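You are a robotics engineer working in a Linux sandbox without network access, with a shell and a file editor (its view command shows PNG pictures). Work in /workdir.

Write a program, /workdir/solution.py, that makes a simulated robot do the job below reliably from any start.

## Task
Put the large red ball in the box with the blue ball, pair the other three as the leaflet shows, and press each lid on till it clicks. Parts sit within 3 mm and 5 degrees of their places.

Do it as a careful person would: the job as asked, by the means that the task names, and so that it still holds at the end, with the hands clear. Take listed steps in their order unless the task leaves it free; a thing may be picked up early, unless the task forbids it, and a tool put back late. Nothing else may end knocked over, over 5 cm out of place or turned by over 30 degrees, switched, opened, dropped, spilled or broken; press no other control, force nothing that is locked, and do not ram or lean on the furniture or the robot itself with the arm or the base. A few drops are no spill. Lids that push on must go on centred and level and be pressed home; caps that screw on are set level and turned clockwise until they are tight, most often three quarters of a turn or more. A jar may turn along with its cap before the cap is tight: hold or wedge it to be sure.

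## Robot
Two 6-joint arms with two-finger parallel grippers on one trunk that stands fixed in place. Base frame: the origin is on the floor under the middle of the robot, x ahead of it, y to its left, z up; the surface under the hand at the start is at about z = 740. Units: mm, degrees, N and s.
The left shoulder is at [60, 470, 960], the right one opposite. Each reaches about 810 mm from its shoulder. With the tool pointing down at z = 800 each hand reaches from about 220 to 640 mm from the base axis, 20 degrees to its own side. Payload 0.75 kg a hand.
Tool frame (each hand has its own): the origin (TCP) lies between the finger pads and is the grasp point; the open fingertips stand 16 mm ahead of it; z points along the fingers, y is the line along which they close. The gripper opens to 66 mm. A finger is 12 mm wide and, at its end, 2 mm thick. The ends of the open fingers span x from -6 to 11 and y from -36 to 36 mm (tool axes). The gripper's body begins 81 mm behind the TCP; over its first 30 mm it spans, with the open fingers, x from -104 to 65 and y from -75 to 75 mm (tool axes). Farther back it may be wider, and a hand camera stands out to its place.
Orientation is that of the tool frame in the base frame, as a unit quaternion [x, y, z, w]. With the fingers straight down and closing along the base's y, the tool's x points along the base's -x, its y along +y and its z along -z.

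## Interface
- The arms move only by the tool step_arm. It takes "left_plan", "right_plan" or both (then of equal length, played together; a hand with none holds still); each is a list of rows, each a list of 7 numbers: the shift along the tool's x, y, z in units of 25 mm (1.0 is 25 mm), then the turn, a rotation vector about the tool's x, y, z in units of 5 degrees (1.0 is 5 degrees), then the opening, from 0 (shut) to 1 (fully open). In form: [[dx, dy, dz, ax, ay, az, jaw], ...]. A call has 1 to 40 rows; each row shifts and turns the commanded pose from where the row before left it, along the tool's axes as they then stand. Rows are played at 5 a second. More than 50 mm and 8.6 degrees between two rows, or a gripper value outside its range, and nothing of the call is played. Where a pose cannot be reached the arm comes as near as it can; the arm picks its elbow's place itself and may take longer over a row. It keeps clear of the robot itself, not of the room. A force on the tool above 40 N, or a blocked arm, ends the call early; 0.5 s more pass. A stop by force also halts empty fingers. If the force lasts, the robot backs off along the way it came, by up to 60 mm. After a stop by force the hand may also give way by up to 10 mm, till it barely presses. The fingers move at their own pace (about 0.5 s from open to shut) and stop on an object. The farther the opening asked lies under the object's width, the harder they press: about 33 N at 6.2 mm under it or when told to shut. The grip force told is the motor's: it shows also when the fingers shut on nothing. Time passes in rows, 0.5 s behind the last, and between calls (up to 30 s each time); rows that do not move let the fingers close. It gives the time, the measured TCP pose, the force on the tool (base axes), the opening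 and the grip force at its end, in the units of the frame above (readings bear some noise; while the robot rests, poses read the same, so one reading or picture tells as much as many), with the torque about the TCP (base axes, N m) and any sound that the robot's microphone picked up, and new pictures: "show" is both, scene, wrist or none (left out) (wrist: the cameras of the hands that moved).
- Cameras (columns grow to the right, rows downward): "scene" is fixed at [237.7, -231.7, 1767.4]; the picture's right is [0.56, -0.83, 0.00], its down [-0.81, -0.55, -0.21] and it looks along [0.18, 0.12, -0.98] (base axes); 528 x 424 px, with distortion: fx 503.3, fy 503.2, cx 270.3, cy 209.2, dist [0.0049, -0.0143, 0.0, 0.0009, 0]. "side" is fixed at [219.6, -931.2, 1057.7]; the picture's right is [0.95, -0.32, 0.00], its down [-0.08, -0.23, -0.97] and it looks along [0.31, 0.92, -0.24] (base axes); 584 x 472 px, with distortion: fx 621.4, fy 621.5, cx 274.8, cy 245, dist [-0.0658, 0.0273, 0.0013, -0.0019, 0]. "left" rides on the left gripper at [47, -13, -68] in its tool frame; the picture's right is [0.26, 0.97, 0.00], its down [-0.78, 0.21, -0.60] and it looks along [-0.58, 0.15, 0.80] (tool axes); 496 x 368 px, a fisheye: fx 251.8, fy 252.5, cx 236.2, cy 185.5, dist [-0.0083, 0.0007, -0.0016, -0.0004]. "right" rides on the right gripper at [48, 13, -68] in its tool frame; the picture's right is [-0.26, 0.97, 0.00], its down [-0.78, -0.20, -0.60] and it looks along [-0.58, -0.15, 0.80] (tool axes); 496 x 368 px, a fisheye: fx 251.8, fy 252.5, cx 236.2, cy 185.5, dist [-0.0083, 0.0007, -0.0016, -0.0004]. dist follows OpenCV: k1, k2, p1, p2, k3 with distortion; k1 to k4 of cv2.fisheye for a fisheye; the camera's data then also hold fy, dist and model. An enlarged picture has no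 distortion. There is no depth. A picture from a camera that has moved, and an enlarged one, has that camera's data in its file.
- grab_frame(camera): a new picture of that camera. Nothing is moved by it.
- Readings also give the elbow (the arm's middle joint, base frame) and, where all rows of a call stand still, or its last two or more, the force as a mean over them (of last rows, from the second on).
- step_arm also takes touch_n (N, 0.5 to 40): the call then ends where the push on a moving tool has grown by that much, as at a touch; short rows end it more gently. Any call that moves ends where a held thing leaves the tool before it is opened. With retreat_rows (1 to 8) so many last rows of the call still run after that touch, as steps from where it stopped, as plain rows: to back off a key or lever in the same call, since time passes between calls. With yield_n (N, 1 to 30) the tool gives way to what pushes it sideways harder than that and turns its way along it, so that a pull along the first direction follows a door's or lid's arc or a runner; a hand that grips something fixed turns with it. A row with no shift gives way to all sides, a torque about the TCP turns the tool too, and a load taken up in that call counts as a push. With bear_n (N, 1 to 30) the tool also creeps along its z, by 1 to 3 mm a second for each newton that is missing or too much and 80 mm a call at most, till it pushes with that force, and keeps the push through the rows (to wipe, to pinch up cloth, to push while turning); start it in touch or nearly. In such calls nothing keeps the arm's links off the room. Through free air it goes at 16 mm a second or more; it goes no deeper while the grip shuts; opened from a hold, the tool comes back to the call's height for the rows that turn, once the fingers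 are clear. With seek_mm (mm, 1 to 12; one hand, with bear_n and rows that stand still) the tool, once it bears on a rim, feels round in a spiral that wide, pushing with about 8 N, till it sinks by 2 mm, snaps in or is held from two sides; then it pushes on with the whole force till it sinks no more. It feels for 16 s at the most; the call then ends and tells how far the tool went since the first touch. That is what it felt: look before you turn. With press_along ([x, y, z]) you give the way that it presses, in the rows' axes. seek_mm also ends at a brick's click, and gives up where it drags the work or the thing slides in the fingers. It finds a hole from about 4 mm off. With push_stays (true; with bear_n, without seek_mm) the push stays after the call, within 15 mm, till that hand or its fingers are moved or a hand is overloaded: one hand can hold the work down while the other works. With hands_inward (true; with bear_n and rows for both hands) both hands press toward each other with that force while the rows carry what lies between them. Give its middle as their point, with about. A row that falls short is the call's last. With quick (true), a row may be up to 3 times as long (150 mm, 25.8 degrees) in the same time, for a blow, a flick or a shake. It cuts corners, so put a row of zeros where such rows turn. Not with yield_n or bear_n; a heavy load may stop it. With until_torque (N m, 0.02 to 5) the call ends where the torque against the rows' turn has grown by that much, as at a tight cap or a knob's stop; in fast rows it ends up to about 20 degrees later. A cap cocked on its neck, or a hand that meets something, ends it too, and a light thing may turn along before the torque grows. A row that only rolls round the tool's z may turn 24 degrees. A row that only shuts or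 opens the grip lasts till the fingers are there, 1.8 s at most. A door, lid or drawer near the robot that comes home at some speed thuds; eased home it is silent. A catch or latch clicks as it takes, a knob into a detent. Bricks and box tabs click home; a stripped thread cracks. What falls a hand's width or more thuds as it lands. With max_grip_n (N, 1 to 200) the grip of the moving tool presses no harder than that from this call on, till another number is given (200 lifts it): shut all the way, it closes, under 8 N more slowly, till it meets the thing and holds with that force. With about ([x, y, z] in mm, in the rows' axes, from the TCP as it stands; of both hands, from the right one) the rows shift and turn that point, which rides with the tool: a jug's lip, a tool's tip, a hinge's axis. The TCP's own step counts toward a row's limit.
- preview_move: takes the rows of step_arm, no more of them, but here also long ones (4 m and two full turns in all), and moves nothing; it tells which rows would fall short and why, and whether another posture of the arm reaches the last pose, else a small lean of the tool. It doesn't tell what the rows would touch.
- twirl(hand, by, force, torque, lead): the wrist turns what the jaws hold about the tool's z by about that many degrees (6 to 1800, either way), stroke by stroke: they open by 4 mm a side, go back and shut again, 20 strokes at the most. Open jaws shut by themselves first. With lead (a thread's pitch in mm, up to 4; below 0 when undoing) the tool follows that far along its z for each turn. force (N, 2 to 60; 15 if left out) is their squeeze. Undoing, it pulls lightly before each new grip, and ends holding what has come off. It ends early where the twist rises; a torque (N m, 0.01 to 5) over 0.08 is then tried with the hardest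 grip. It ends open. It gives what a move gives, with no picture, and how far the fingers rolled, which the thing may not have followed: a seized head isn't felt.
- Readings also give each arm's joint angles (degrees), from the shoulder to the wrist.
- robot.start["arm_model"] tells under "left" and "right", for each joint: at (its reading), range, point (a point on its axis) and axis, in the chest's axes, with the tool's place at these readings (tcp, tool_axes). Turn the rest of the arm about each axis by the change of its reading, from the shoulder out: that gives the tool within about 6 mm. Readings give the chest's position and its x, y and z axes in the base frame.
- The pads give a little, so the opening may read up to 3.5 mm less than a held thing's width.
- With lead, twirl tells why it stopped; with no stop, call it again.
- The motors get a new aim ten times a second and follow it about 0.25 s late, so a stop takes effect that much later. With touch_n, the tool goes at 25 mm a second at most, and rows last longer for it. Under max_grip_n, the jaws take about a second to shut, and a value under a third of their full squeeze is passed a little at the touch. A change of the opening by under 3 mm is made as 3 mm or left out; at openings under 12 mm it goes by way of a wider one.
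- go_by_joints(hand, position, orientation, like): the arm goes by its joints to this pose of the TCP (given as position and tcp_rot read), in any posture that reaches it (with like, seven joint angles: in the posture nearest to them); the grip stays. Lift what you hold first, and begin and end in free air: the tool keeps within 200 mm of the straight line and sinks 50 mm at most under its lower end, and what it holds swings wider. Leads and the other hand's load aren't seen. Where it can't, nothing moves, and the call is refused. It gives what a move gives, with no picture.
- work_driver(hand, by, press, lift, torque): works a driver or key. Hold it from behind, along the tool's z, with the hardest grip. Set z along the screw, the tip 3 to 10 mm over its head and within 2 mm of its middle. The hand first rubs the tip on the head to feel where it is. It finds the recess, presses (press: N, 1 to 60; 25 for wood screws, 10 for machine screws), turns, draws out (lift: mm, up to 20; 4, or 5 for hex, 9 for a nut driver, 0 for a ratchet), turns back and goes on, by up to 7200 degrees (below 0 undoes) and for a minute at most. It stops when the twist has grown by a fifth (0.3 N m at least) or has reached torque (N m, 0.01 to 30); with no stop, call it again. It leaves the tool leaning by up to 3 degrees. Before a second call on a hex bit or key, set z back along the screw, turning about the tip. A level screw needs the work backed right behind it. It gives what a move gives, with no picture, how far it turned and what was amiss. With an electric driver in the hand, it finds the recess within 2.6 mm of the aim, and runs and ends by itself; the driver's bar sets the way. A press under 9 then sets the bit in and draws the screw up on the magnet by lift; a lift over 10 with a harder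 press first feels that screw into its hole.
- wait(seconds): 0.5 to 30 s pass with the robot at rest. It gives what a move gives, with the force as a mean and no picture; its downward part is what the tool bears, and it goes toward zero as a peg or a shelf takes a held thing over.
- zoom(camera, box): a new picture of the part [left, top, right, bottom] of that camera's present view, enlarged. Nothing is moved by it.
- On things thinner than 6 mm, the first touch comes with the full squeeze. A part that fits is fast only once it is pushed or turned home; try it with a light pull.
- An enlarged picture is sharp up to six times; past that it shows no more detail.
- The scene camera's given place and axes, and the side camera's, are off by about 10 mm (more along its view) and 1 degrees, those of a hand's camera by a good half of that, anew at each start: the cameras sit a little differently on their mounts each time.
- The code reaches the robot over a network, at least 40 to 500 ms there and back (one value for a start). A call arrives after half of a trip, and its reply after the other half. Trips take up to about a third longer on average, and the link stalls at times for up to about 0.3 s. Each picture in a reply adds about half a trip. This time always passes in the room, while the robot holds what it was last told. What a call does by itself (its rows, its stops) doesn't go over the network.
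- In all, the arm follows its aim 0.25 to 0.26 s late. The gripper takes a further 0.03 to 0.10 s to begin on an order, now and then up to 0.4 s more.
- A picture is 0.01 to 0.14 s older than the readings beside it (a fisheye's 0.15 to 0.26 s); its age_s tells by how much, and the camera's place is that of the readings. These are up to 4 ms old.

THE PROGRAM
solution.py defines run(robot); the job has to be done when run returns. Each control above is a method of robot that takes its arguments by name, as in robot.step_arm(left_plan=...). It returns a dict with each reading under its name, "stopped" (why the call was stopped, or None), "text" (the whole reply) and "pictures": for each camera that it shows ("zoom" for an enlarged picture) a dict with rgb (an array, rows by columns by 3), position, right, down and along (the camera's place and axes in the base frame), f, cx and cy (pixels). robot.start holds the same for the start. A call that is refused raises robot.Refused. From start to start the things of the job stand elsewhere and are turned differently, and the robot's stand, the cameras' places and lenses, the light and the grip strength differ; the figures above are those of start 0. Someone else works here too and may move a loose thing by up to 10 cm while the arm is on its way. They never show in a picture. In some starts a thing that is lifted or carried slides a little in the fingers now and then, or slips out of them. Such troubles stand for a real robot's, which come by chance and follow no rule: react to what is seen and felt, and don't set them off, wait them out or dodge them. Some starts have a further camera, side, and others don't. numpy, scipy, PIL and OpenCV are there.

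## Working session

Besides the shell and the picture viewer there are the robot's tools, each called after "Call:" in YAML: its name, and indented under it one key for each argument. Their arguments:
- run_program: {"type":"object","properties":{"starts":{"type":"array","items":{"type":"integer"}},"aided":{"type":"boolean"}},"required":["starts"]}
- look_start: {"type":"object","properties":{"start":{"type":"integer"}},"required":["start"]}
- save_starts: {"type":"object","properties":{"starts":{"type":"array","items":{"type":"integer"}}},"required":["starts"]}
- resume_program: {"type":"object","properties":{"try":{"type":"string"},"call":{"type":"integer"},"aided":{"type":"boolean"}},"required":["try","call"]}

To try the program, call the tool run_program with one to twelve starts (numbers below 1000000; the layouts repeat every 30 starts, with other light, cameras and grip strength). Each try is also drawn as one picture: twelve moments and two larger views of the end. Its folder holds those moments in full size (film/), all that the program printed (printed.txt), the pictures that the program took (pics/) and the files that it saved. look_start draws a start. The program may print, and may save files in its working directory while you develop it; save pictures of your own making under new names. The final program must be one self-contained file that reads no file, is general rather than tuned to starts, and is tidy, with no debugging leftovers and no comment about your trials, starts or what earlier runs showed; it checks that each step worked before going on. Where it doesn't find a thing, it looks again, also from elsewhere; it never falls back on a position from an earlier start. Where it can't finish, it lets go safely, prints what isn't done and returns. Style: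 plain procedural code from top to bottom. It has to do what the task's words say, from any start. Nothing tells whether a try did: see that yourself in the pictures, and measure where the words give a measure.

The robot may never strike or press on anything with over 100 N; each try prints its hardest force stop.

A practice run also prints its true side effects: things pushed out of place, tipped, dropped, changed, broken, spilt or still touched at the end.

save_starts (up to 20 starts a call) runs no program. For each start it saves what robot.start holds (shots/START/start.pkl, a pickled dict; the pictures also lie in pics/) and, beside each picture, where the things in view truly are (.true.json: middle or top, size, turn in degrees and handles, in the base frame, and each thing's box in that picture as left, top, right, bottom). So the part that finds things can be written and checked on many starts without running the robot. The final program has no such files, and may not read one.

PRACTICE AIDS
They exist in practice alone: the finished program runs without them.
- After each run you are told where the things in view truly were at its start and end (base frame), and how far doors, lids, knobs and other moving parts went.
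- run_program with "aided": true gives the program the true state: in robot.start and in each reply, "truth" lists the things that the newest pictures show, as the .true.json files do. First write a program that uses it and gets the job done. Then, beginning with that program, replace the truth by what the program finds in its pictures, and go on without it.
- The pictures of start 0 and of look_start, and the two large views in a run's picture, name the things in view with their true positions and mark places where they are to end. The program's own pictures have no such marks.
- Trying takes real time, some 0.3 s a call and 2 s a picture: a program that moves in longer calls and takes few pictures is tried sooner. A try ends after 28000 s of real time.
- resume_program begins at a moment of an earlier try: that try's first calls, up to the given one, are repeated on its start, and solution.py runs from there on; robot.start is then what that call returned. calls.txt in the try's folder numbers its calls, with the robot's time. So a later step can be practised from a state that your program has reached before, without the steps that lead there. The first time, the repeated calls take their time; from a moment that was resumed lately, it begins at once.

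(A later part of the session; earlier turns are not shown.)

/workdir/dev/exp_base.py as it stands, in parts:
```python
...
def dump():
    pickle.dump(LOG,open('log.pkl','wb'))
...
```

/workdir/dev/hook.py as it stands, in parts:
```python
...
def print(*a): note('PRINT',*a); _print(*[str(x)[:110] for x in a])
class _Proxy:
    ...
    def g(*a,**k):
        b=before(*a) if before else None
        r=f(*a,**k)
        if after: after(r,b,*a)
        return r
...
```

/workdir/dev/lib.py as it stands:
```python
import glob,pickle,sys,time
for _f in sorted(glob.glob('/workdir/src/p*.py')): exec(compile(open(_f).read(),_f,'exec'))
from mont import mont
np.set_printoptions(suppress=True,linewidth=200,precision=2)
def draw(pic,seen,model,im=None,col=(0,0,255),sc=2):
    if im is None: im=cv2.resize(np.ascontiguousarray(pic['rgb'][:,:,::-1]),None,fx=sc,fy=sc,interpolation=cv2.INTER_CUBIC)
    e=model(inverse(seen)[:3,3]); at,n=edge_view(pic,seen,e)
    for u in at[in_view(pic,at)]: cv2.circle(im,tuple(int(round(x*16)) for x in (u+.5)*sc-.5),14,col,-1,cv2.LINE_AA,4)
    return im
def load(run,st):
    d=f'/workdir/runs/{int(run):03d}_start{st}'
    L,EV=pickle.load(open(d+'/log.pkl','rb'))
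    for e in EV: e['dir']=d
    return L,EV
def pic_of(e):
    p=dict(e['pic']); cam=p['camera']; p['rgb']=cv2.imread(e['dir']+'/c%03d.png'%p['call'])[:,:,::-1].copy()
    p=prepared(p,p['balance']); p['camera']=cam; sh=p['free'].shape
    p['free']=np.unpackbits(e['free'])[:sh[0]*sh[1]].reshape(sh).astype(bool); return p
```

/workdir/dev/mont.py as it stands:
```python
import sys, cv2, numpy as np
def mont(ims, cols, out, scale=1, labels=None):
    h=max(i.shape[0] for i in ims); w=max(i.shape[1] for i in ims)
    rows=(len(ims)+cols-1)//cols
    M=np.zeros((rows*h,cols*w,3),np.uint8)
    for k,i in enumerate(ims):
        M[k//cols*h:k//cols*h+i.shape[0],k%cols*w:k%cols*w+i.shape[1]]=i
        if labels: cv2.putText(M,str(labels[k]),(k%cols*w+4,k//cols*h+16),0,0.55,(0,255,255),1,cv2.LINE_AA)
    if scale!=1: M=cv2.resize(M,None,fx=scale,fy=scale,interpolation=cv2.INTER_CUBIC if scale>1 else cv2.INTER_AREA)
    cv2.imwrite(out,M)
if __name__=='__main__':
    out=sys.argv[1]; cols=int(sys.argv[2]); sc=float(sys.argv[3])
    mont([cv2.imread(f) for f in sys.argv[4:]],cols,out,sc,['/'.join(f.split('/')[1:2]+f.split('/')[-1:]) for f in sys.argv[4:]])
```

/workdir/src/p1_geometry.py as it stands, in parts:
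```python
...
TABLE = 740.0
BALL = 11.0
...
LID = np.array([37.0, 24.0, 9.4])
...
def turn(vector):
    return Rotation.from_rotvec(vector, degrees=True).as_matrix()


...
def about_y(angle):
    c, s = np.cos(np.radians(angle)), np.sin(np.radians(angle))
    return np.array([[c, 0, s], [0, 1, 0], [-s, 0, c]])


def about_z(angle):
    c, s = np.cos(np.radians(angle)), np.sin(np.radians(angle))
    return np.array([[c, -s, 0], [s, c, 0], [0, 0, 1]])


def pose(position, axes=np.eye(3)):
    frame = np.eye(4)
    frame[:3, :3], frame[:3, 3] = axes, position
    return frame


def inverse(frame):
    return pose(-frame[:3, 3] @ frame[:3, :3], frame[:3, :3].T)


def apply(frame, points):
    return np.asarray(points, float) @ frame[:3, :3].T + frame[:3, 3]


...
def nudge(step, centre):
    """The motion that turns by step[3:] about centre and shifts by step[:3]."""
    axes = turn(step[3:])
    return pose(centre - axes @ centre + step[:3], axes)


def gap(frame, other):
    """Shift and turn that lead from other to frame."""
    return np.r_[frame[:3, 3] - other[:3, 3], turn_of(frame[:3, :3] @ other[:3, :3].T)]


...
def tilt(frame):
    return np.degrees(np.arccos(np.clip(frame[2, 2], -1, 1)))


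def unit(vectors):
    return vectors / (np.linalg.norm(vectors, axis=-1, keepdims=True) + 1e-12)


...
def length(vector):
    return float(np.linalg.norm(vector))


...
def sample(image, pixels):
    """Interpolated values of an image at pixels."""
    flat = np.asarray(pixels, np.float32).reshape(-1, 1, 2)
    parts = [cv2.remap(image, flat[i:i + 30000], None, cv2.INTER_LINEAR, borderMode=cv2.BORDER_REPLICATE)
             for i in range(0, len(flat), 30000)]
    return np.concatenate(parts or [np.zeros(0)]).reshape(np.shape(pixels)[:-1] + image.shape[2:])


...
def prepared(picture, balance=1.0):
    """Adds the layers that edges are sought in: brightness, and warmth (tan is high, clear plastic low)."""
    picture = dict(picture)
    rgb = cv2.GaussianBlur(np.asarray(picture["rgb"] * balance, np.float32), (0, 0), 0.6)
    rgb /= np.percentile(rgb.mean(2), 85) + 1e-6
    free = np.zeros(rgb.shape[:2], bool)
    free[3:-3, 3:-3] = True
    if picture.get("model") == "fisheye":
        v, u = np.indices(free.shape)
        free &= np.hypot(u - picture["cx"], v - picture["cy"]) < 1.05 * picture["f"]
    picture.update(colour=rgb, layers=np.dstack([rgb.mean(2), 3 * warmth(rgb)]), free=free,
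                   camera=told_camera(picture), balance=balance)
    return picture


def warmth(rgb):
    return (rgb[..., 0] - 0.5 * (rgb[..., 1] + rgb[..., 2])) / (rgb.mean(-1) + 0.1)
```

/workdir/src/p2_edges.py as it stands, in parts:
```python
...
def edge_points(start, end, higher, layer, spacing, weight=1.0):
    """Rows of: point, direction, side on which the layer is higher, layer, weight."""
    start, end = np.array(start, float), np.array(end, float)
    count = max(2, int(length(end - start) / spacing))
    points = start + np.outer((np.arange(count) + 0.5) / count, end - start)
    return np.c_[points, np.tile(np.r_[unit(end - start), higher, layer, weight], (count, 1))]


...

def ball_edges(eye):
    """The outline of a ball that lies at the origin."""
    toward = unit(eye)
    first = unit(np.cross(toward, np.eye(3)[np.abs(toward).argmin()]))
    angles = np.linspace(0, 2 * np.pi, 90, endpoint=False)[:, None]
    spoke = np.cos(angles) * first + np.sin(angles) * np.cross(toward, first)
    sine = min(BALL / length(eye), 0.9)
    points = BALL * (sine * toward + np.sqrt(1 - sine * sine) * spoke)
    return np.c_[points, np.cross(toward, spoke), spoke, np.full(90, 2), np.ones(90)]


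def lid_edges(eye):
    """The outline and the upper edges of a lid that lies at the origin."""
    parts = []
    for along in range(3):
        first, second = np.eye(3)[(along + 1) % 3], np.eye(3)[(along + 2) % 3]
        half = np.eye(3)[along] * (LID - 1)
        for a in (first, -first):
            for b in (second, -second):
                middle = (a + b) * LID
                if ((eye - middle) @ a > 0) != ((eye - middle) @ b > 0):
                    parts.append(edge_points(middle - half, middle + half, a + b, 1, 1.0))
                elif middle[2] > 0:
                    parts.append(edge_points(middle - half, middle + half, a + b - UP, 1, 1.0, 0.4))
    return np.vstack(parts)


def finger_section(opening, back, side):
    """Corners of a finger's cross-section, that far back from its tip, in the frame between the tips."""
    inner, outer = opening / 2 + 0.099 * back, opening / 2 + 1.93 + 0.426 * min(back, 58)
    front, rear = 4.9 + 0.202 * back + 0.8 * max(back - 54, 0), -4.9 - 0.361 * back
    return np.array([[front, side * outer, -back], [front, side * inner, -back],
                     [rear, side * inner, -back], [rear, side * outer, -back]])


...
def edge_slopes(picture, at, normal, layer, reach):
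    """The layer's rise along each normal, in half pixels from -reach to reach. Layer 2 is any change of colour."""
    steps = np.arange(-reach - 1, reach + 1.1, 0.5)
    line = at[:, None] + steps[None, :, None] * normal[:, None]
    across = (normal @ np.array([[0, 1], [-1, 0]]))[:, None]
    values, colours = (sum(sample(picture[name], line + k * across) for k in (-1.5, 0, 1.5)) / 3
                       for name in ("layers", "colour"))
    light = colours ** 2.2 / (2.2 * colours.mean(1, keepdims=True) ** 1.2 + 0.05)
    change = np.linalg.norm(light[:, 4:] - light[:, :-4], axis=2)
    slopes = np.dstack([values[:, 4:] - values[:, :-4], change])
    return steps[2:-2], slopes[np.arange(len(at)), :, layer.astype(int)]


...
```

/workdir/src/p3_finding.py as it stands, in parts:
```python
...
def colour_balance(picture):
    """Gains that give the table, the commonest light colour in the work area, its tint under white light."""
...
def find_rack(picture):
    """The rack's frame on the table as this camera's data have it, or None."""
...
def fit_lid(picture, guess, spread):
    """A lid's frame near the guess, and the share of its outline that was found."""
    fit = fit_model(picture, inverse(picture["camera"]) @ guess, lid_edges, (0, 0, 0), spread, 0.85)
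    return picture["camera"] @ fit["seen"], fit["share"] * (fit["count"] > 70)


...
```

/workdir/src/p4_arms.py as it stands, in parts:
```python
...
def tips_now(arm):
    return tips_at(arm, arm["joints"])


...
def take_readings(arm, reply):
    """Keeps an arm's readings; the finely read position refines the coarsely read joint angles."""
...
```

View /workdir/tmp/m.png

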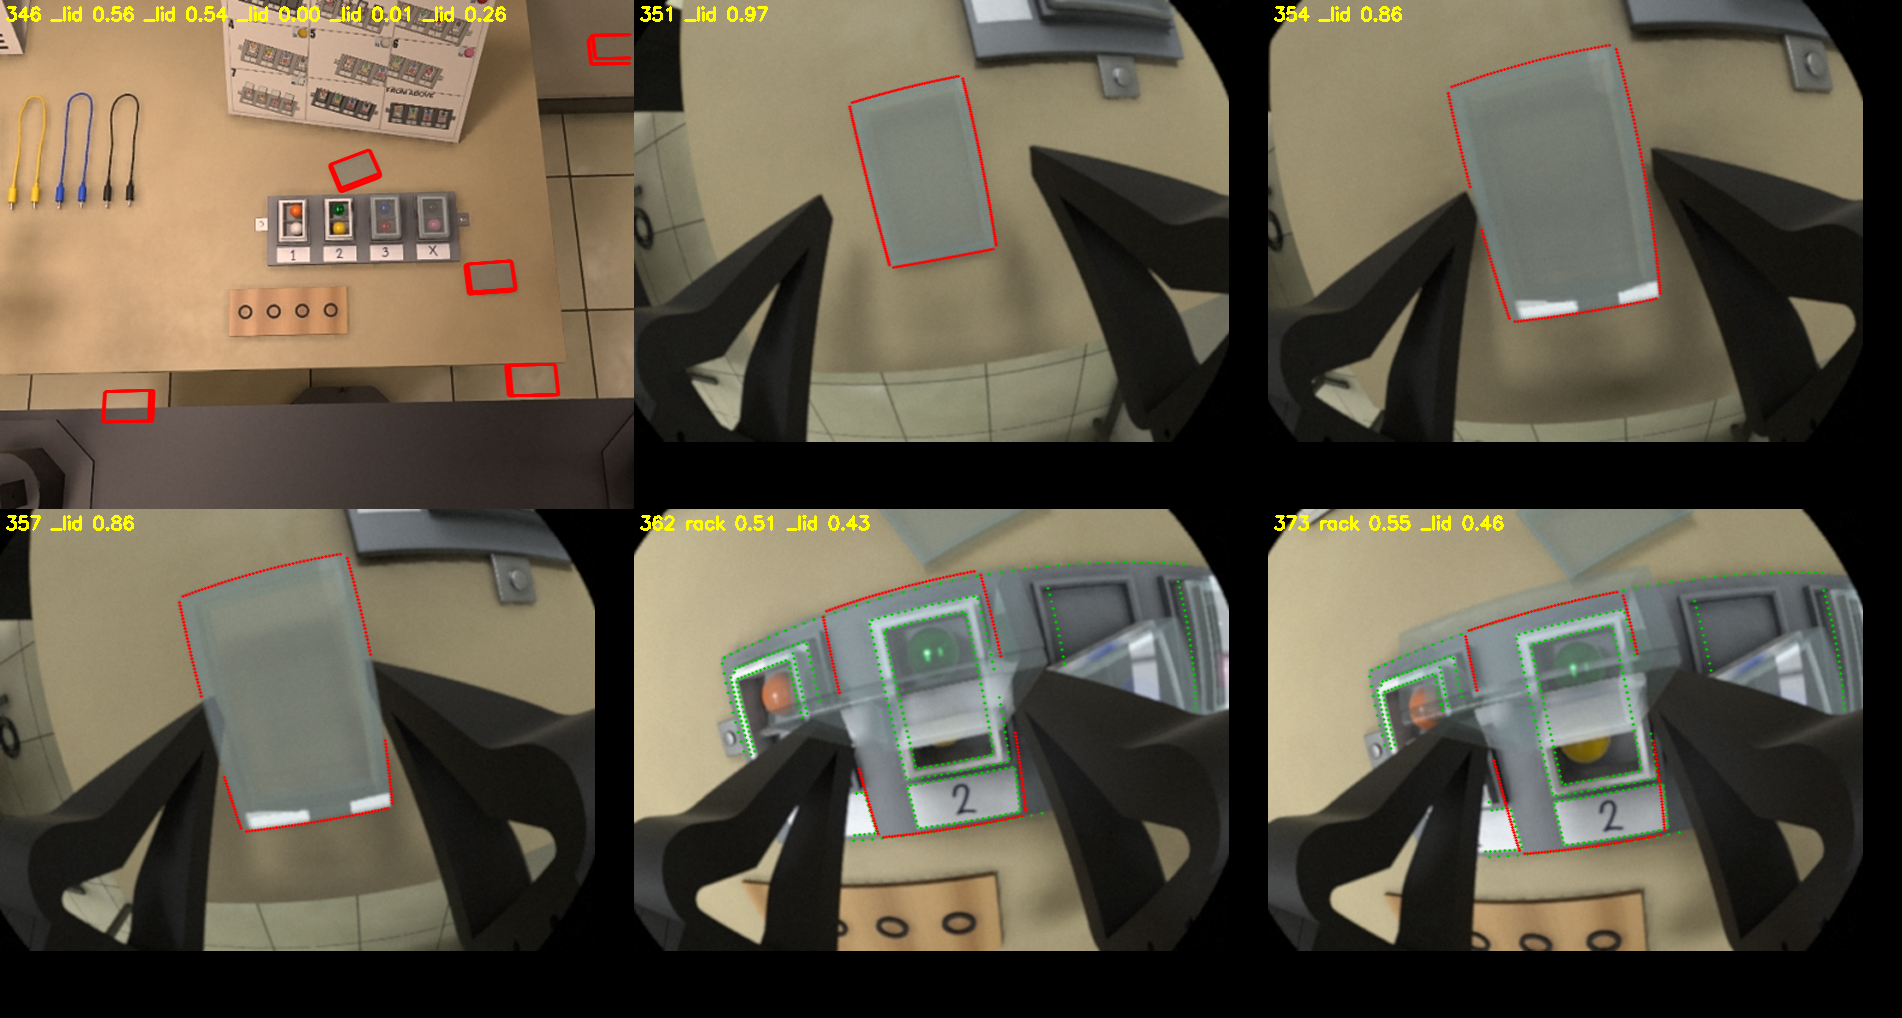

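```bash
cd /workdir && awk -F'[][]' '$2>228 && $2<245' runs/016_start0/notes.txt | cut -c1-150; cat > tmp/a.py <<'E'
import sys; sys.path.insert(0,'/workdir/dev')
exec(open('/workdir/dev/lib.py').read())
L,EV=load(16,17); job=pickle.load(open('runs/016_start17/job.pkl','rb')); arm=job['arms']['right']
take_readings(arm,L[357][2]); T=arm['tcp']; T0=T
for i in (358,359):
    for row in L[i][1]['right_plan']:
        T=T@pose(np.array(row[:3])*25,turn(np.array(row[3:6])*5)); print(round(tilt(T@inverse(T0))),end=' ')
print()
L,EV=load(16,0); job=pickle.load(open('runs/016_start0/job.pkl','rb')); arm=job['arms']['right']
for i in range(230,242):
    if L[i][0]=='step_arm':
        take_readings(arm,L[i][2]); print(i+1,(inverse(job['rack'])@tips_now(arm))[:3,3],arm['force'],arm['width'])
    else: print(i+1,[(t['centre'],t['tilt']) for t in L[i][2]['truth'] if abs(t['centre'][1]+210)<10])
E
python3 tmp/a.py; python3 dev/show.py 16 0 3 1.3 233 239 244
```

```text
[229] grip 20.30 32.80
[229] PUT_BALL right pink 3 [483. -214. 771.] [-4. 2.] q [23. 63. 55. 23. 82. -133.]
[233] sight True 0.54 746 [-0.7 0.5 0.3 0.3 0.2 0.1]
[233] ball pink 0.33 [486. -215. 789.] [-2.6 1.6 -0.5]
[234] settle 1 [0.7 -0.5 -0. -0.1 -0.1 -0.1]
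[235] settle 1 [0.3 -0.7 0.1 -0.2 -0.2 -0.2]
[236] sight True 0.54 483 [0.2 0. -0.6 0.2 -0.1 0.1]
[236] ball pink 0.38 [489. -218. 774.] [-2. 1. -0.4]
[238] settle 2 [-0.1 -0.6 -0.3 -0.2 0. -0. ]
[238] settle 0 [-0.1 -0.6 -0.3 -0.2 0. -0. ]
[239] sight True 0.55 544 [0.4 0.3 -0.6 0.3 -0.1 -0. ]
[239] ball pink 0.37 [488. -217. 774.] [-2.3 1.1 -0.5]
[243] lid 0.74 [431. -350. 749.] [-1. -0. -0.1 0. -0. -1.3]
[243] lid 0.88 [337. -161. 749.] [-1.2 -1. 0. -0. -0. -2.2]
[243] lid 0.63 [547. -323. 749.] [-1.1 -1. -0.1 0. -0. -0.5]
[243] lid 0.47 [507. 170. 749.] [-1.1 -1.7 -0.1 0. -0. -4.2]
[243] lid 0.27 [445. -537. 749.] [13.1 -2.8 0.1 0. -0. -0. ]
[244] ball pink 0.84 [490. -216. 755.] [-1.1 -2.3 2.6]
[244] SEEK pink (([488., -219., 763.]), ([2.6, -3.2, 0. ]))
[244] PRINT Trying again: the pink ball is out of reach
2 3 4 6 7 9 10 12 13 15 16 18 19 21 23 24 26 27 29 30 31 33 34 35 36 37 38 39 40 40 41 41 41 41 41 40 40 39 38 37 36 35 34 33 32 30 29 27 26 24 23 22 20 19 17 16 14 13 12 10 9 8 6 5 5 5 5 5 
231 [ -17.04 -119.24   61.68] [ 1.5  0.5 -1. ] 20.3
232 [ -17.27 -119.01   44.16] [ 1.5  0.9 -0.4] 20.3
233 [([485.0, -210.0, 759.0], 0), ([502.0, -210.0, 763.0], 0), ([470.0, -210.0, 789.0], 8)]
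234 [ -14.49 -121.25   42.75] [-0.7 -0.1  0.8] 20.3
235 [ -14.87 -121.48   30.84] [1.1 0.  0.2] 20.3
236 [([485.0, -210.0, 759.0], 0), ([502.0, -210.0, 763.0], 0), ([472.0, -212.0, 775.0], 8)]
237 [ -16.59 -120.48   28.98] [ 1.8  0.3 -1. ] 20.3
238 [ -16.34 -120.49   30.56] [-1.6 -1.5 -0.3] 20.3
239 [([485.0, -210.0, 759.0], 0), ([502.0, -210.0, 763.0], 0), ([471.0, -211.0, 775.0], 8)]
240 [ -16.31 -119.83   29.87] [ 2.93  1.3  -0.69] 26.3
241 [ -16.68 -120.49   52.48] [-1.1 -0.2 -0.9] 26.3
242 [-119.86 -445.32  170.48] [ 1.8 -0.6  0.3] 26.3
```

View /workdir/tmp/m.png

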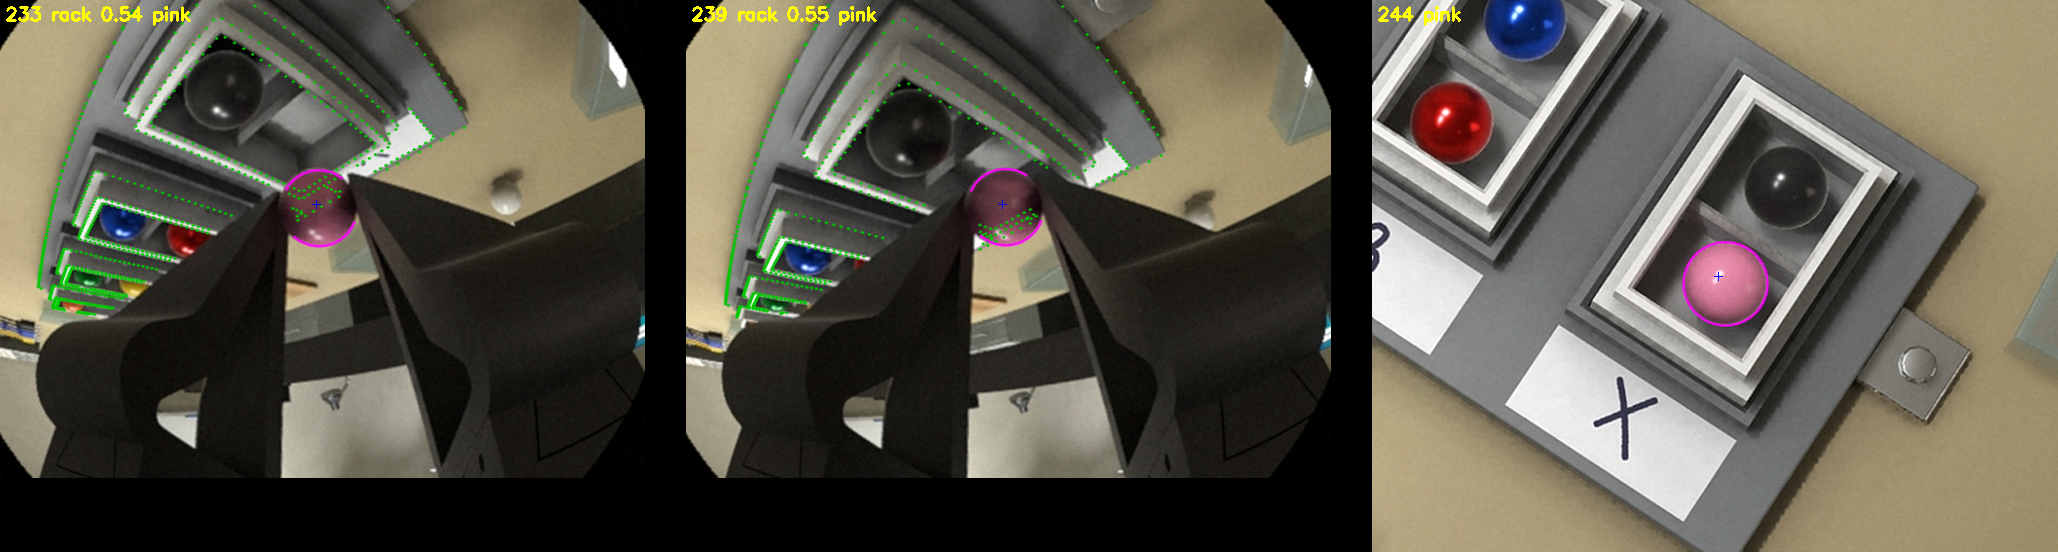

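```bash
cd /workdir && ls dev shots/0 shots/0/pics; cat > dev/cache.py <<'E'
# caches balanced scene pictures with rack etc. for the saved starts
import sys,json; sys.path.insert(0,'/workdir/dev')
exec(open('/workdir/dev/lib.py').read())
out=[]
for s in range(90):
    raw=pickle.load(open(f'shots/{s}/start.pkl','rb'))['pictures']['scene']
    bal=colour_balance(raw); p=prepared(raw,bal); rack=find_rack(p)
    tr=json.load(open(glob.glob(f'shots/{s}/pics/*scene.true.json')[0])); tr=tr if isinstance(tr,list) else tr['things']
    if rack is None: print(s,'no rack'); continue
    out.append(dict(s=s,raw=raw,bal=bal,seen=inverse(p['camera'])@rack,truth=tr))
pickle.dump(out,open('tmp/cache.pkl','wb'))
print({t['name'] for o in out for t in o['truth']})
E
python3 dev/cache.py; cat dev/truth.py
```

```text
dev:
a1.py
a2.py
a3.py
a4.py
a5.py
a6.py
build.sh
e0.py
e1.py
e2.py
e3.py
exp_base.py
f1.py
g1.py
g2.py
geo.py
hook.py
j1.py
j2.py
j3.py
j4.py
lib.py
mont.py
moves.py
plan1.py
plan2.py
s1.py
s2.py
s3.py
show.py
showb.py
truth.py

shots/0:
pics
start.pkl

shots/0/pics:
000_left.json
000_left.png
000_left.true.json
000_right.json
000_right.png
000_right.true.json
000_scene.json
000_scene.png
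000_scene.true.json
000_side.json
000_side.png
000_side.true.json
0 no rack
1 no rack
4 no rack
9 no rack
21 no rack
24 no rack
30 no rack
37 no rack
44 no rack
46 no rack
59 no rack
70 no rack
85 no rack
{'large ball', 'sample box', 'box lid'}
import json,glob,pickle
def truth(s):
    T={}
    for f in glob.glob(f'/workdir/shots/{s}/pics/*.true.json'):
        for t in json.load(open(f))['things']:
            T[(t['name'],tuple(t['centre']))]=t
    return list(T.values())
if __name__=='__main__':
  for s in range(30):
    T=truth(s)
    d=pickle.load(open(f'shots/{s}/start.pkl','rb'))
    bx=[t for t in T if t['name']=='sample box']
    f=lambda t:'(%d,%d,%d|%d)'%(*t['centre'],t['yaw'])
    g=lambda t:'(%d,%d,%d)'%tuple(t['centre'])
    print(s,'side' in d['pictures'],'B',f(bx[0]),f(bx[-1]),'ball',*[g(t) for t in T if t['name']=='large ball' and not any(abs(t['centre'][0]-b['centre'][0])<25 and abs(t['centre'][1]-b['centre'][1])<15 for b in bx)],'lid',*[f(t)+('T%d'%t['tilt'] if t['tilt'] else '') for t in T if t['name']=='box lid'], set(t['name'] for t in T)-{'sample box','large ball','box lid'}, d['pictures']['scene']['position'].round(),d['pictures']['scene']['f'])
```

```bash
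cd /workdir && cat > tmp/ch2.py <<'E'
import sys; sys.path.insert(0,'/workdir/dev')
exec(open('/workdir/dev/lib.py').read())
C=pickle.load(open('tmp/cache.pkl','rb'))
f=lambda a,lo,hi:np.repeat(np.uint8(np.clip((a-lo)/(hi-lo),0,1)*255)[...,None],3,2)
ims=[]
def tinge(rgb): return (rgb@np.float32([-0.72,1.04,-0.32]))/(rgb.mean(-1)+0.1)
for c in C[3:75:12]:
    p=prepared(c['raw'],c['bal']); ims.append(np.vstack([c['raw']['rgb'][:,:,::-1],f(tinge(p['colour']),-.03,.07)]))
cv2.imwrite('tmp/m.png',np.vstack([np.hstack(ims[:3]),np.hstack(ims[3:6])]))
E
python3 tmp/ch2.py
```

```text
(no output)
```

View /workdir/tmp/m.png

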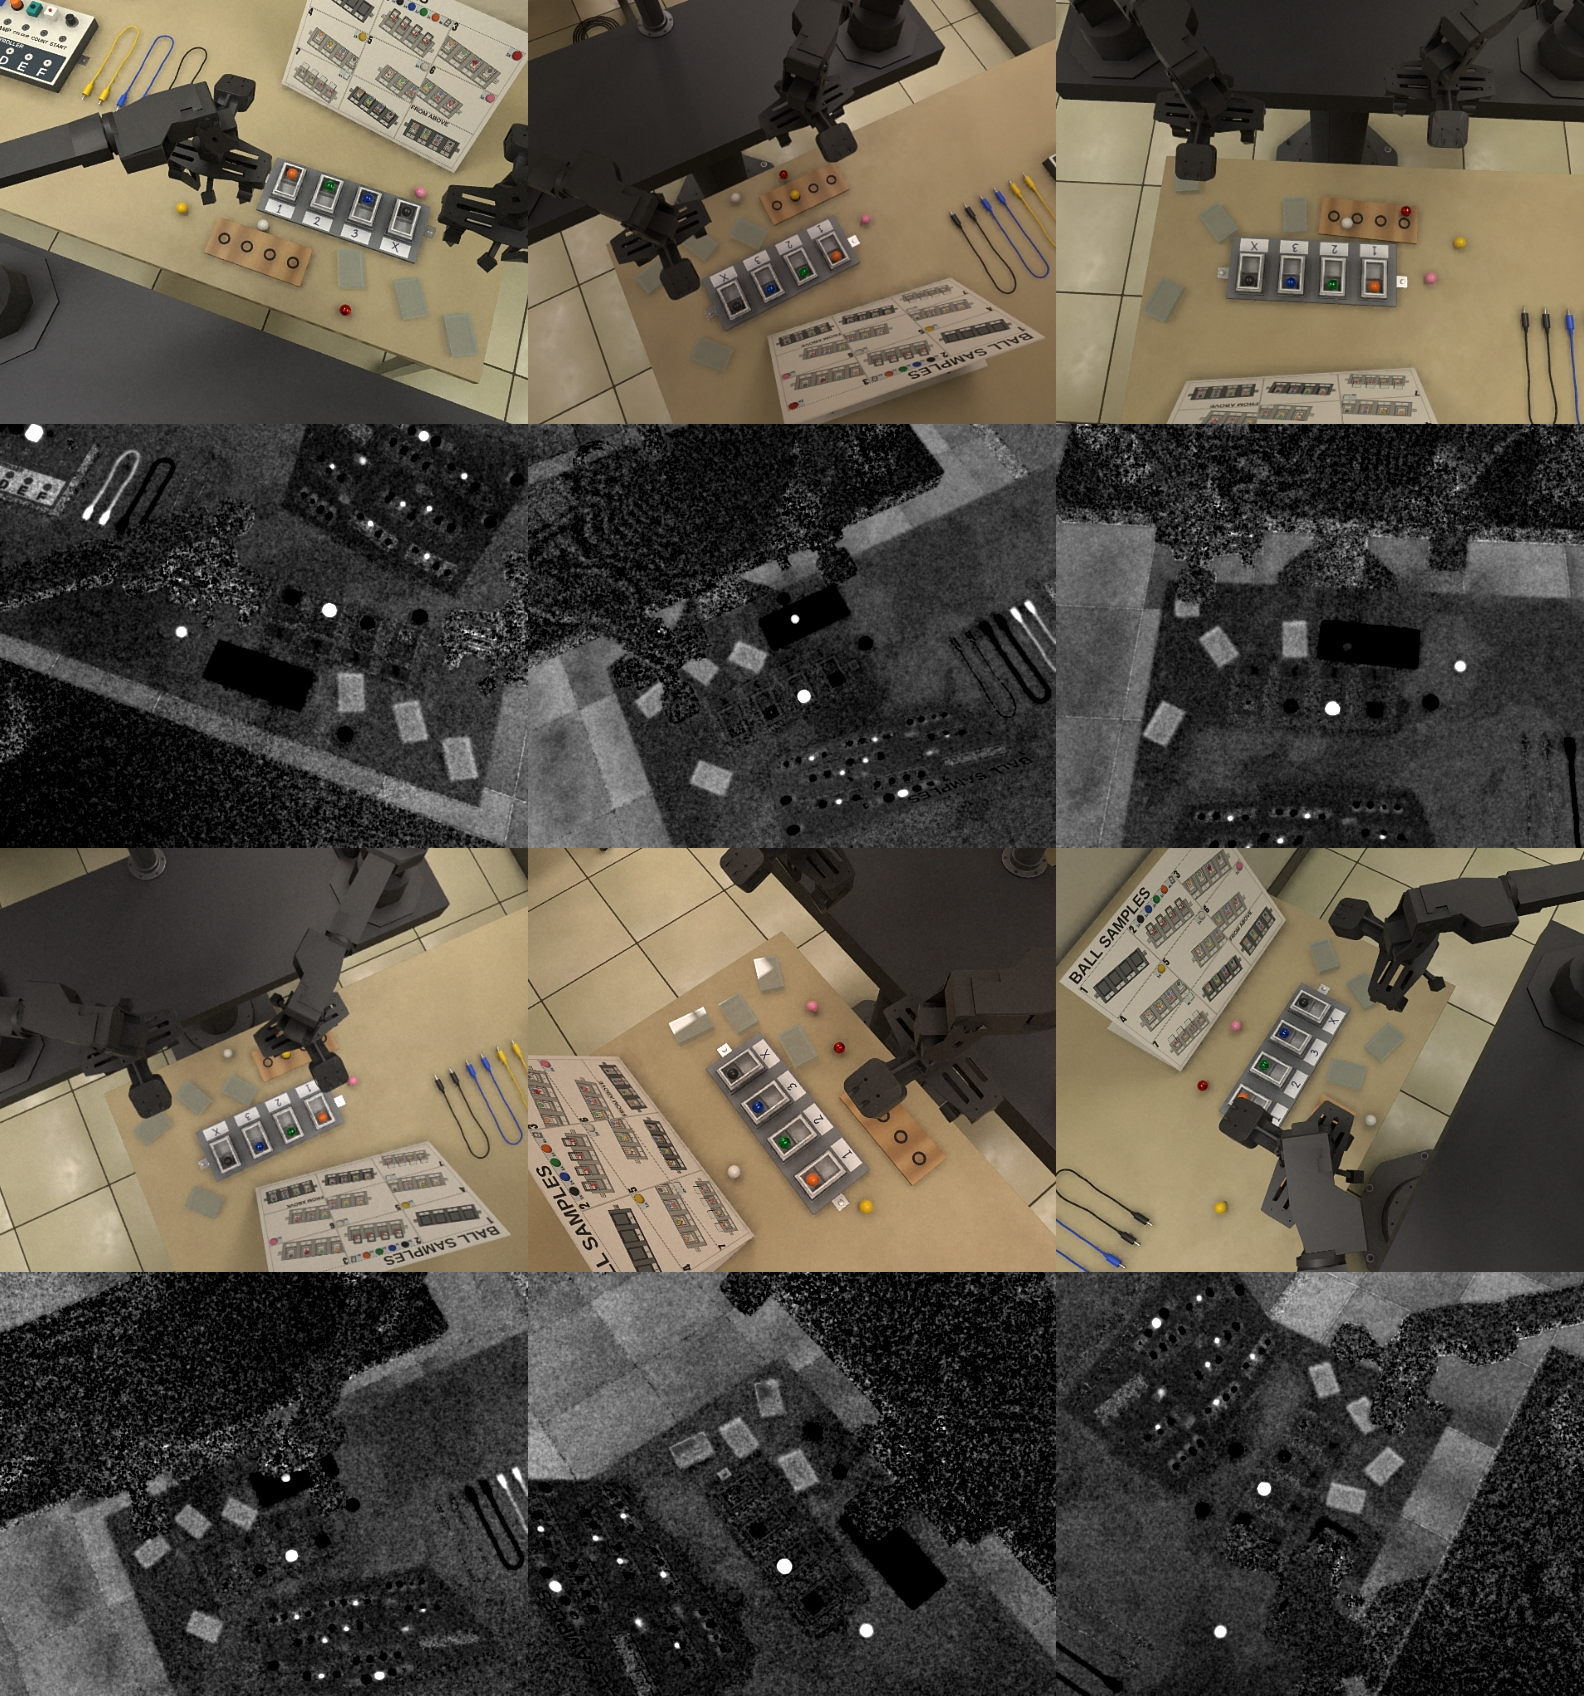

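```bash
cd /workdir && python3 - <<'E'
import re
def sub(f,a,b):
    s=open(f).read(); assert s.count(a)==1,(f,a,s.count(a)); open(f,'w').write(s.replace(a,b))
f='src/p1_geometry.py'
sub(f,'brightness, and warmth (tan is high, clear plastic low).','brightness, warmth, and lack of the lids\' tinge.')
sub(f,'''layers=np.dstack([rgb.mean(2), 3 * warmth(rgb)]), free=free,''','''layers=np.dstack([rgb.mean(2), 3 * warmth(rgb), -7 * tinge(rgb)]), free=free,''')
s=open(f).read().rstrip('\n')+'''


def tinge(rgb):
    """The green tinge of the clear lids; tan and grey things have none."""
    return rgb @ np.float32([-0.72, 1.04, -0.32]) / (np.maximum(rgb.mean(-1), 0.5) + 0.1)
'''
open(f,'w').write(s)
f='src/p2_edges.py'
s=open(f).read()
a=s.index('def ball_edges'); b=s.index('def finger_section')
s=s[:a]+'''def ball_edges(eye):
    """The outline of a ball that lies at the origin."""
    toward = unit(eye)
    across = unit(np.cross(toward, np.eye(3)[np.abs(toward).argmin()]))
    angles = np.linspace(0, 2 * np.pi, 90, endpoint=False)[:, None]
    spoke = np.cos(angles) * across + np.sin(angles) * np.cross(toward, across)
    sine = min(BALL / length(eye), 0.9)
    points = BALL * (sine * toward + np.sqrt(1 - sine * sine) * spoke)
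    return np.c_[points, np.cross(toward, spoke), spoke, np.full(90, 3), np.ones(90)]


def lid_edges(eye):
    """The outline of a lid that lies at the origin."""
    parts = []
    for axis in range(3):
        along, one, other = np.roll(np.eye(3), axis, 0)
        for a in (one, -one):
            for b in (other, -other):
                middle, half = (a + b) * LID, along * (LID - 1)
                if ((eye - middle) @ a > 0) != ((eye - middle) @ b > 0):
                    parts.append(edge_points(middle - half, middle + half, a + b, 2, 1.0))
    return np.vstack(parts)


'''+s[b:]
s=s.replace('Layer 2 is any change','Layer 3 is any change')
open(f,'w').write(s)
E
cat > dev/sub.py <<'E'
def sub(f,a,b):
    import glob
    f=glob.glob('/workdir/src/p%d*'%f)[0]
    s=open(f).read(); assert s.count(a)==1,(f,a,s.count(a)); open(f,'w').write(s.replace(a,b))
def func(f,name,text):
    import glob,re
    f=glob.glob('/workdir/src/p%d*'%f)[0]
    s=open(f).read(); a=s.index('def %s('%name); m=re.search(r'\n\n\n(def |# ---)',s[a:]); b=a+m.start() if m else len(s.rstrip('\n'))
    s=s[:a]+text.strip('\n')+s[b:] if text else s[:a-3]+s[b:]
    open(f,'w').write(s)
E
cat > tmp/lidev.py <<'E'
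import sys; sys.path.insert(0,'/workdir/dev')
exec(open('/workdir/dev/lib.py').read())
rng=np.random.default_rng(1)
for st,lim in ((0,370),(17,358),(24,999)):
    L,EV=load(16,st); job=pickle.load(open(f'runs/016_start{st}/job.pkl','rb'))
    bx=[t['centre'] for l in L[:40] for t in l[2].get('truth',[]) if t['name']=='sample box']; c=np.unique(bx,axis=0).mean(0); M=job['rack']@pose([-c[0],-c[1],-TABLE])
    for e in EV:
        if e['kind']!='fit' or e['by']!='fit_lid' or e['pic']['name']=='scene' or e['n']>lim or e['spread'][3]<.2: continue
        p=pic_of(e); g=p['camera']@e['guess']
        ts=[t for t in L[e['pic']['call']-1][2]['truth'] if t['name']=='box lid']
        if not ts: continue
        t=min(ts,key=lambda t:length(apply(M,t['centre'])-g[:3,3])); T=M@pose(t['centre'],about_z(t['yaw']+90))
        out=[]
        for k in range(3):
            lid,sh=fit_lid(p,T@nudge(rng.normal(size=6)*e['spread']*(k>0),np.zeros(3)),e['spread']); out.append(gap(lid,T))
        print(st,e['n'],e['spread'][3],t['centre'][2],t['tilt'],'%.2f'%sh,out[0].round(1),np.ptp(out,axis=0).round(1))
E
python3 tmp/lidev.py | sed 's/  */ /g'
```

```text
0 269 0.5 749.0 0 0.57 [ 0.7 0.8 -0.3 -0.2 0. 0.1] [0. 0. 0. 0.2 0.1 0. ]
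0 272 0.3 749.0 0 0.47 [ 1.8 0.7 -0.2 -0.3 0.3 0.3] [0. 0. 0.1 0.5 0.4 0.1]
0 276 2.5 773.0 0 0.48 [ 1.7 1.1 -0.9 -1.5 0.6 0.3] [1.7 0.6 0.6 2.2 0.2 0. ]
0 280 2.5 789.0 0 0.43 [-0.4 0. -0.7 0.2 -0.6 -0. ] [0. 0. 0.1 0.2 0.1 0. ]
0 284 2.5 783.0 1 0.47 [ 1.3 1. -0.6 1.1 -1.3 -0.2] [0. 0. 0. 0.1 0.1 0. ]
0 291 1.5 773.0 0 0.49 [ 0.2 -0.6 -0.9 -0.1 2. -0.4] [0.1 0. 0.1 0.1 0.3 0.1]
0 313 0.5 749.0 0 0.65 [-0.6 -0.3 -0.2 -0. 0.1 -0.3] [0.1 0. 0.5 0.6 1.5 0.1]
0 316 0.3 749.0 0 0.60 [-0.5 -0.4 -0.2 0. -0.1 -0.3] [0.1 0. 0.3 0.7 0.3 0.1]
0 319 2.5 773.0 0 0.61 [ 0.2 -0.2 -0.7 -0.9 -0.2 -0.2] [0. 0. 0.1 0.3 0.1 0. ]
0 324 2.5 790.0 1 0.43 [-0.4 -0.1 -1. 0.5 -0.7 0.2] [0. 0.2 0. 0.1 0.1 0.3]
0 330 2.5 779.0 3 0.39 [-0.2 -0.1 0.1 -1.5 -4.6 0.3] [0. 0.2 1.1 0.2 2.4 0.4]
0 335 2.5 778.0 4 0.45 [ 0.8 0.7 -0.9 0.5 -3.6 0. ] [0. 0. 0.1 0.4 0.2 0.1]
0 346 2.5 774.0 4 0.44 [ 0.4 0.6 -0.7 0.1 -3.2 0.2] [0. 0. 0. 0.1 0.1 0.1]
0 357 2.5 773.0 3 0.43 [-0.1 -0.4 -0. 1. -3.8 0.2] [0. 0.1 0.1 1.4 0. 0. ]
0 368 2.5 773.0 2 0.49 [-0.3 0.2 -0.8 0.1 -2.2 -0.3] [0. 0. 0.1 0.1 0.4 0. ]
17 256 0.5 749.0 0 0.60 [ 0.9 -0.4 -3.1 0. 0.4 0.3] [0.1 0. 0. 0.3 0.2 0. ]
17 259 0.3 749.0 0 0.47 [ 2. -0.9 -2.4 0.1 0.6 0.3] [1.6 0.5 0.5 0.6 0.7 0. ]
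17 264 2.5 774.0 0 0.62 [ 0.2 -0.2 -2.8 0.3 0.4 0.3] [0. 0. 0. 0.1 0. 0. ]
17 268 2.5 790.0 1 0.47 [ 0.3 -0.3 -0.6 -0.2 0.4 -0.2] [0. 0. 0. 0.2 0.1 0. ]
17 279 2.5 784.0 1 0.61 [ 0.7 -0.8 -0.9 0.8 -0.7 0.2] [0. 0. 0. 0.2 0. 0. ]
17 285 2.5 784.0 1 0.49 [-0.1 -0.3 -1.1 0.2 -1. -0. ] [0. 0. 0.1 0.3 0.1 0. ]
17 291 1.5 773.0 0 0.48 [ 1.3 -0.1 -2.2 -0.4 0. -0.3] [0. 0. 0.1 0.5 0.3 0. ]
17 305 0.5 749.0 0 0.51 [-0.3 -0.5 0.4 -0.7 -0.1 0.2] [0.1 0.1 0.2 0.8 0.5 0. ]
17 308 0.3 749.0 0 0.46 [ 0.1 -1.4 0.7 0.3 0.3 0.2] [0.2 1.2 0.3 0.6 0.3 0.2]
17 312 2.5 774.0 0 0.45 [ 0.5 -1. 0.1 1.2 1.1 0.5] [0.2 1.4 0.5 0.6 1.2 0.2]
17 317 2.5 789.0 2 0.40 [-0.7 -0.2 -0.9 0.9 -2.3 -0.4] [1.7 0. 0.7 0.4 1.7 0.2]
17 320 2.5 787.0 6 0.52 [-1.7 -0. -1.4 0.2 -7.3 -0. ] [0. 0. 0.1 0. 0.3 0.1]
17 323 2.5 790.0 3 0.50 [-0.7 -0.9 0. -1.8 -3.7 -0.2] [0. 0. 0. 0.3 0. 0. ]
17 327 2.5 784.0 2 0.44 [-0.4 -0.7 -1. 0.6 -1.8 -1.2] [0. 0. 0.1 0.2 0.1 0. ]
17 334 1.5 773.0 0 0.47 [-3. -0.9 -2. 0.5 -2.6 -0.3] [2.1 0.2 1.4 0.7 2.1 0.4]
17 351 0.5 749.0 0 0.76 [-0.6 -0.3 -0.7 0.3 0.3 -0.4] [0. 0. 0.1 0.7 0.5 0.1]
17 354 0.3 749.0 0 0.54 [-0.6 -0.6 -0.4 -0.1 -0. -0.2] [0. 0. 0.1 0.1 0.5 0. ]
17 357 2.5 772.0 0 0.55 [-0.2 -0.9 -1.1 -0.7 0.8 -0.5] [0. 0. 0. 0.1 0.3 0. ]
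24 329 0.5 749.0 0 0.85 [ 0.1 -0.1 0.3 -0.1 0.1 0.1] [0. 0.1 0.3 0.6 0.6 0. ]
24 332 0.3 749.0 0 0.76 [-0.2 -0.1 1.2 -0.1 0.4 0. ] [0. 0. 0.1 0.6 0.6 0. ]
24 335 2.5 774.0 0 0.80 [ 0.2 -0.2 0.2 -0.6 0.8 0.2] [0. 0. 0. 0.3 0.1 0. ]
24 339 2.5 789.0 0 0.70 [ 0.1 0. -0.2 -0.4 0.1 0.1] [0. 0. 0.1 0.2 0.2 0. ]
24 341 2.5 782.0 3 0.68 [ 0.2 0.2 -0. 0.7 -2.8 -0.3] [0. 0. 0. 0.2 0.1 0. ]
24 352 2.5 783.0 0 0.70 [-0.2 0.3 -0.3 0.1 -0.3 -0.1] [0. 0. 0.1 0.5 0.1 0. ]
24 361 2.5 785.0 1 0.65 [-0.5 -0.1 -0.9 -0.2 -0.5 0.1] [0. 0. 0.1 0.3 0.1 0. ]
24 367 1.5 773.0 0 0.66 [ 0.4 0.4 -0.1 -0. -0.8 -0. ] [0. 0. 0. 0.4 0.1 0. ]
24 396 0.5 749.0 0 0.72 [ 0.6 0.4 0.4 -0.1 0.1 -0.7] [0. 0. 0. 0.2 0.1 0. ]
24 399 0.3 749.0 0 0.56 [ 0.6 0.4 0.3 0.1 0.2 -0.7] [0. 0. 0. 0.1 0.2 0. ]
24 402 2.5 773.0 0 0.71 [-0.2 0.2 -0.1 -0. 0. -0.5] [0. 0. 0. 0. 0.1 0. ]
24 406 2.5 788.0 0 0.53 [ 0.1 -1.4 -0.3 0.1 0.6 -0.2] [0.1 0.1 0.1 0.1 0.1 0. ]
24 411 2.5 783.0 1 0.58 [-0.6 -0.7 -0.2 -0.2 1.1 0. ] [0. 0. 0. 0. 0. 0.]
24 417 1.5 773.0 0 0.47 [ 1. -0.4 0.7 0.6 -2. -0.4] [0. 0.1 0.1 1.2 0.3 0. ]
```

```bash
cd /workdir && cat > tmp/lidev2.py <<'E'
import sys; sys.path.insert(0,'/workdir/dev')
exec(open('/workdir/dev/lib.py').read())
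cases=[]
for st,lim in ((0,370),(17,358),(24,999)):
    L,EV=load(16,st); job=pickle.load(open(f'runs/016_start{st}/job.pkl','rb'))
    bx=[t['centre'] for l in L[:40] for t in l[2].get('truth',[]) if t['name']=='sample box']; c=np.unique(bx,axis=0).mean(0); M=job['rack']@pose([-c[0],-c[1],-TABLE])
    for e in EV:
        if e['kind']!='fit' or e['by']!='fit_lid' or e['pic']['name']=='scene' or e['n']>lim or e['spread'][3]<.2: continue
        p=pic_of(e); g=p['camera']@e['guess']
        ts=[t for t in L[e['pic']['call']-1][2]['truth'] if t['name']=='box lid']
        t=min(ts,key=lambda t:length(apply(M,t['centre'])-g[:3,3])); T=M@pose(t['centre'],about_z(t['yaw']+90)@about_y(-t['tilt']*(t['tilt']>1)))
        cases.append((p,T,e['spread'],abs((inverse(job['rack'])@T)[0,3])<10))
def mk(taps,rule):
    def edge_slopes(picture, at, normal, layer, reach):
        steps = np.arange(-reach - 1, reach + 1.1, 0.5)
        line = at[:, None] + steps[None, :, None] * normal[:, None]
        across = (normal @ np.array([[0, 1], [-1, 0]]))[:, None]
        v=sum(sample(picture['layers'], line + k * across) for k in taps)/len(taps); s=v[:,4:]-v[:,:-4]
        return steps[2:-2], rule(s[...,0],s[...,1],s[...,2])
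    return edge_slopes
sm=lambda g,s=1.5:cv2.GaussianBlur(g,(0,0),sigmaX=s,sigmaY=.01)
T3=(-1.5,0,1.5); T7=np.arange(-3,4)*1.7
for name,f in dict(g3=mk(T3,lambda b,w,g:g),g7=mk(T7,lambda b,w,g:1.4*g),g7s=mk(T7,lambda b,w,g:1.6*sm(g)),
     min3=mk(T3,lambda b,w,g:np.minimum(w+g,3*g)),min7=mk(T7,lambda b,w,g:np.minimum(w+g,3*g)),
     geo3=mk(T3,lambda b,w,g:1.5*np.sqrt(np.maximum(w,0)*np.maximum(g,0))),geo7=mk(T7,lambda b,w,g:1.5*np.sqrt(np.maximum(w,0)*np.maximum(g-.02,0))),
     gate7=mk(T7,lambda b,w,g:(w+g)*np.clip(sm(g,2)/.04-.5,0,1)),gate3=mk(T3,lambda b,w,g:(w+g)*np.clip(sm(g,2)/.04-.5,0,1))).items():
    edge_slopes=f; rng=np.random.default_rng(1); R=[]
    for p,T,sp,on in cases:
        o=[fit_lid(p,T@nudge(rng.normal(size=6)*sp,np.zeros(3)),sp) for k in range(2)]
        fs=fit_lid(p,T@pose([0,0,0],about_z(50)),sp)[1]
        R.append(np.r_[gap(o[0][0],T),o[0][1],fs,length(gap(o[0][0],o[1][0])),on])
    R=np.array(R); on=R[:,9]>0
    print(name,'sd on',R[on,:6].std(0),'mean',R[on,:3].mean(0),'sd off',R[~on,:6].std(0),'share',np.percentile(R[:,6],[0,50]),'false',np.percentile(R[:,7],[50,100]),'rep %.2f'%R[on,8].mean())
E
python3 tmp/lidev2.py | sed 's/  */ /g'
```

```text
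g3 sd on [0.98 0.55 0.88 0.67 2.16 0.4 ] mean [-0.15 -0.21 -0.84] sd off [0.71 0.5 1.1 0.59 0.46 0.37] share [0.37 0.53] false [0.13 0.24] rep 1.16
g7 sd on [1.03 0.55 0.92 0.72 2.13 0.4 ] mean [-0.11 -0.19 -0.86] sd off [0.62 0.5 1.08 0.63 0.44 0.36] share [0.42 0.64] false [0.17 0.34] rep 1.00
g7s sd on [1.01 0.57 0.88 0.71 2.11 0.4 ] mean [-0.11 -0.19 -0.96] sd off [0.61 0.58 1.05 0.59 0.39 0.34] share [0.38 0.64] false [0.14 0.3 ] rep 0.98
min3 sd on [1.09 0.6 0.9 0.66 2.17 0.39] mean [-0.06 -0.18 -1.06] sd off [0.64 0.49 1.09 0.54 0.45 0.34] share [0.43 0.65] false [0.17 0.27] rep 1.03
min7 sd on [1.1 0.6 0.89 0.67 2.04 0.41] mean [-0.05 -0.19 -1.07] sd off [0.53 0.56 1.05 0.57 0.47 0.34] share [0.44 0.72] false [0.18 0.35] rep 0.83
geo3 sd on [1.05 0.61 0.76 0.62 1.59 0.34] mean [-0.19 -0.14 -1.28] sd off [0.73 0.59 1.06 0.5 0.43 0.33] share [0.43 0.63] false [0.13 0.22] rep 0.81
geo7 sd on [1.06 0.61 0.74 0.62 1.37 0.35] mean [-0.18 -0.15 -1.25] sd off [0.52 0.57 1.05 0.56 0.37 0.34] share [0.46 0.68] false [0.11 0.23] rep 0.48
gate7 sd on [1.11 0.59 0.86 1.26 2.18 0.42] mean [-0.03 -0.21 -1.06] sd off [0.52 0.59 1.03 0.53 0.35 0.33] share [0.42 0.69] false [0.12 0.31] rep 1.15
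gate3 sd on [1.08 0.59 0.89 1.28 2.16 0.39] mean [-0.06 -0.21 -1.06] sd off [0.63 0.58 1.06 0.5 0.38 0.33] share [0.41 0.63] false [0.12 0.24] rep 1.15
```

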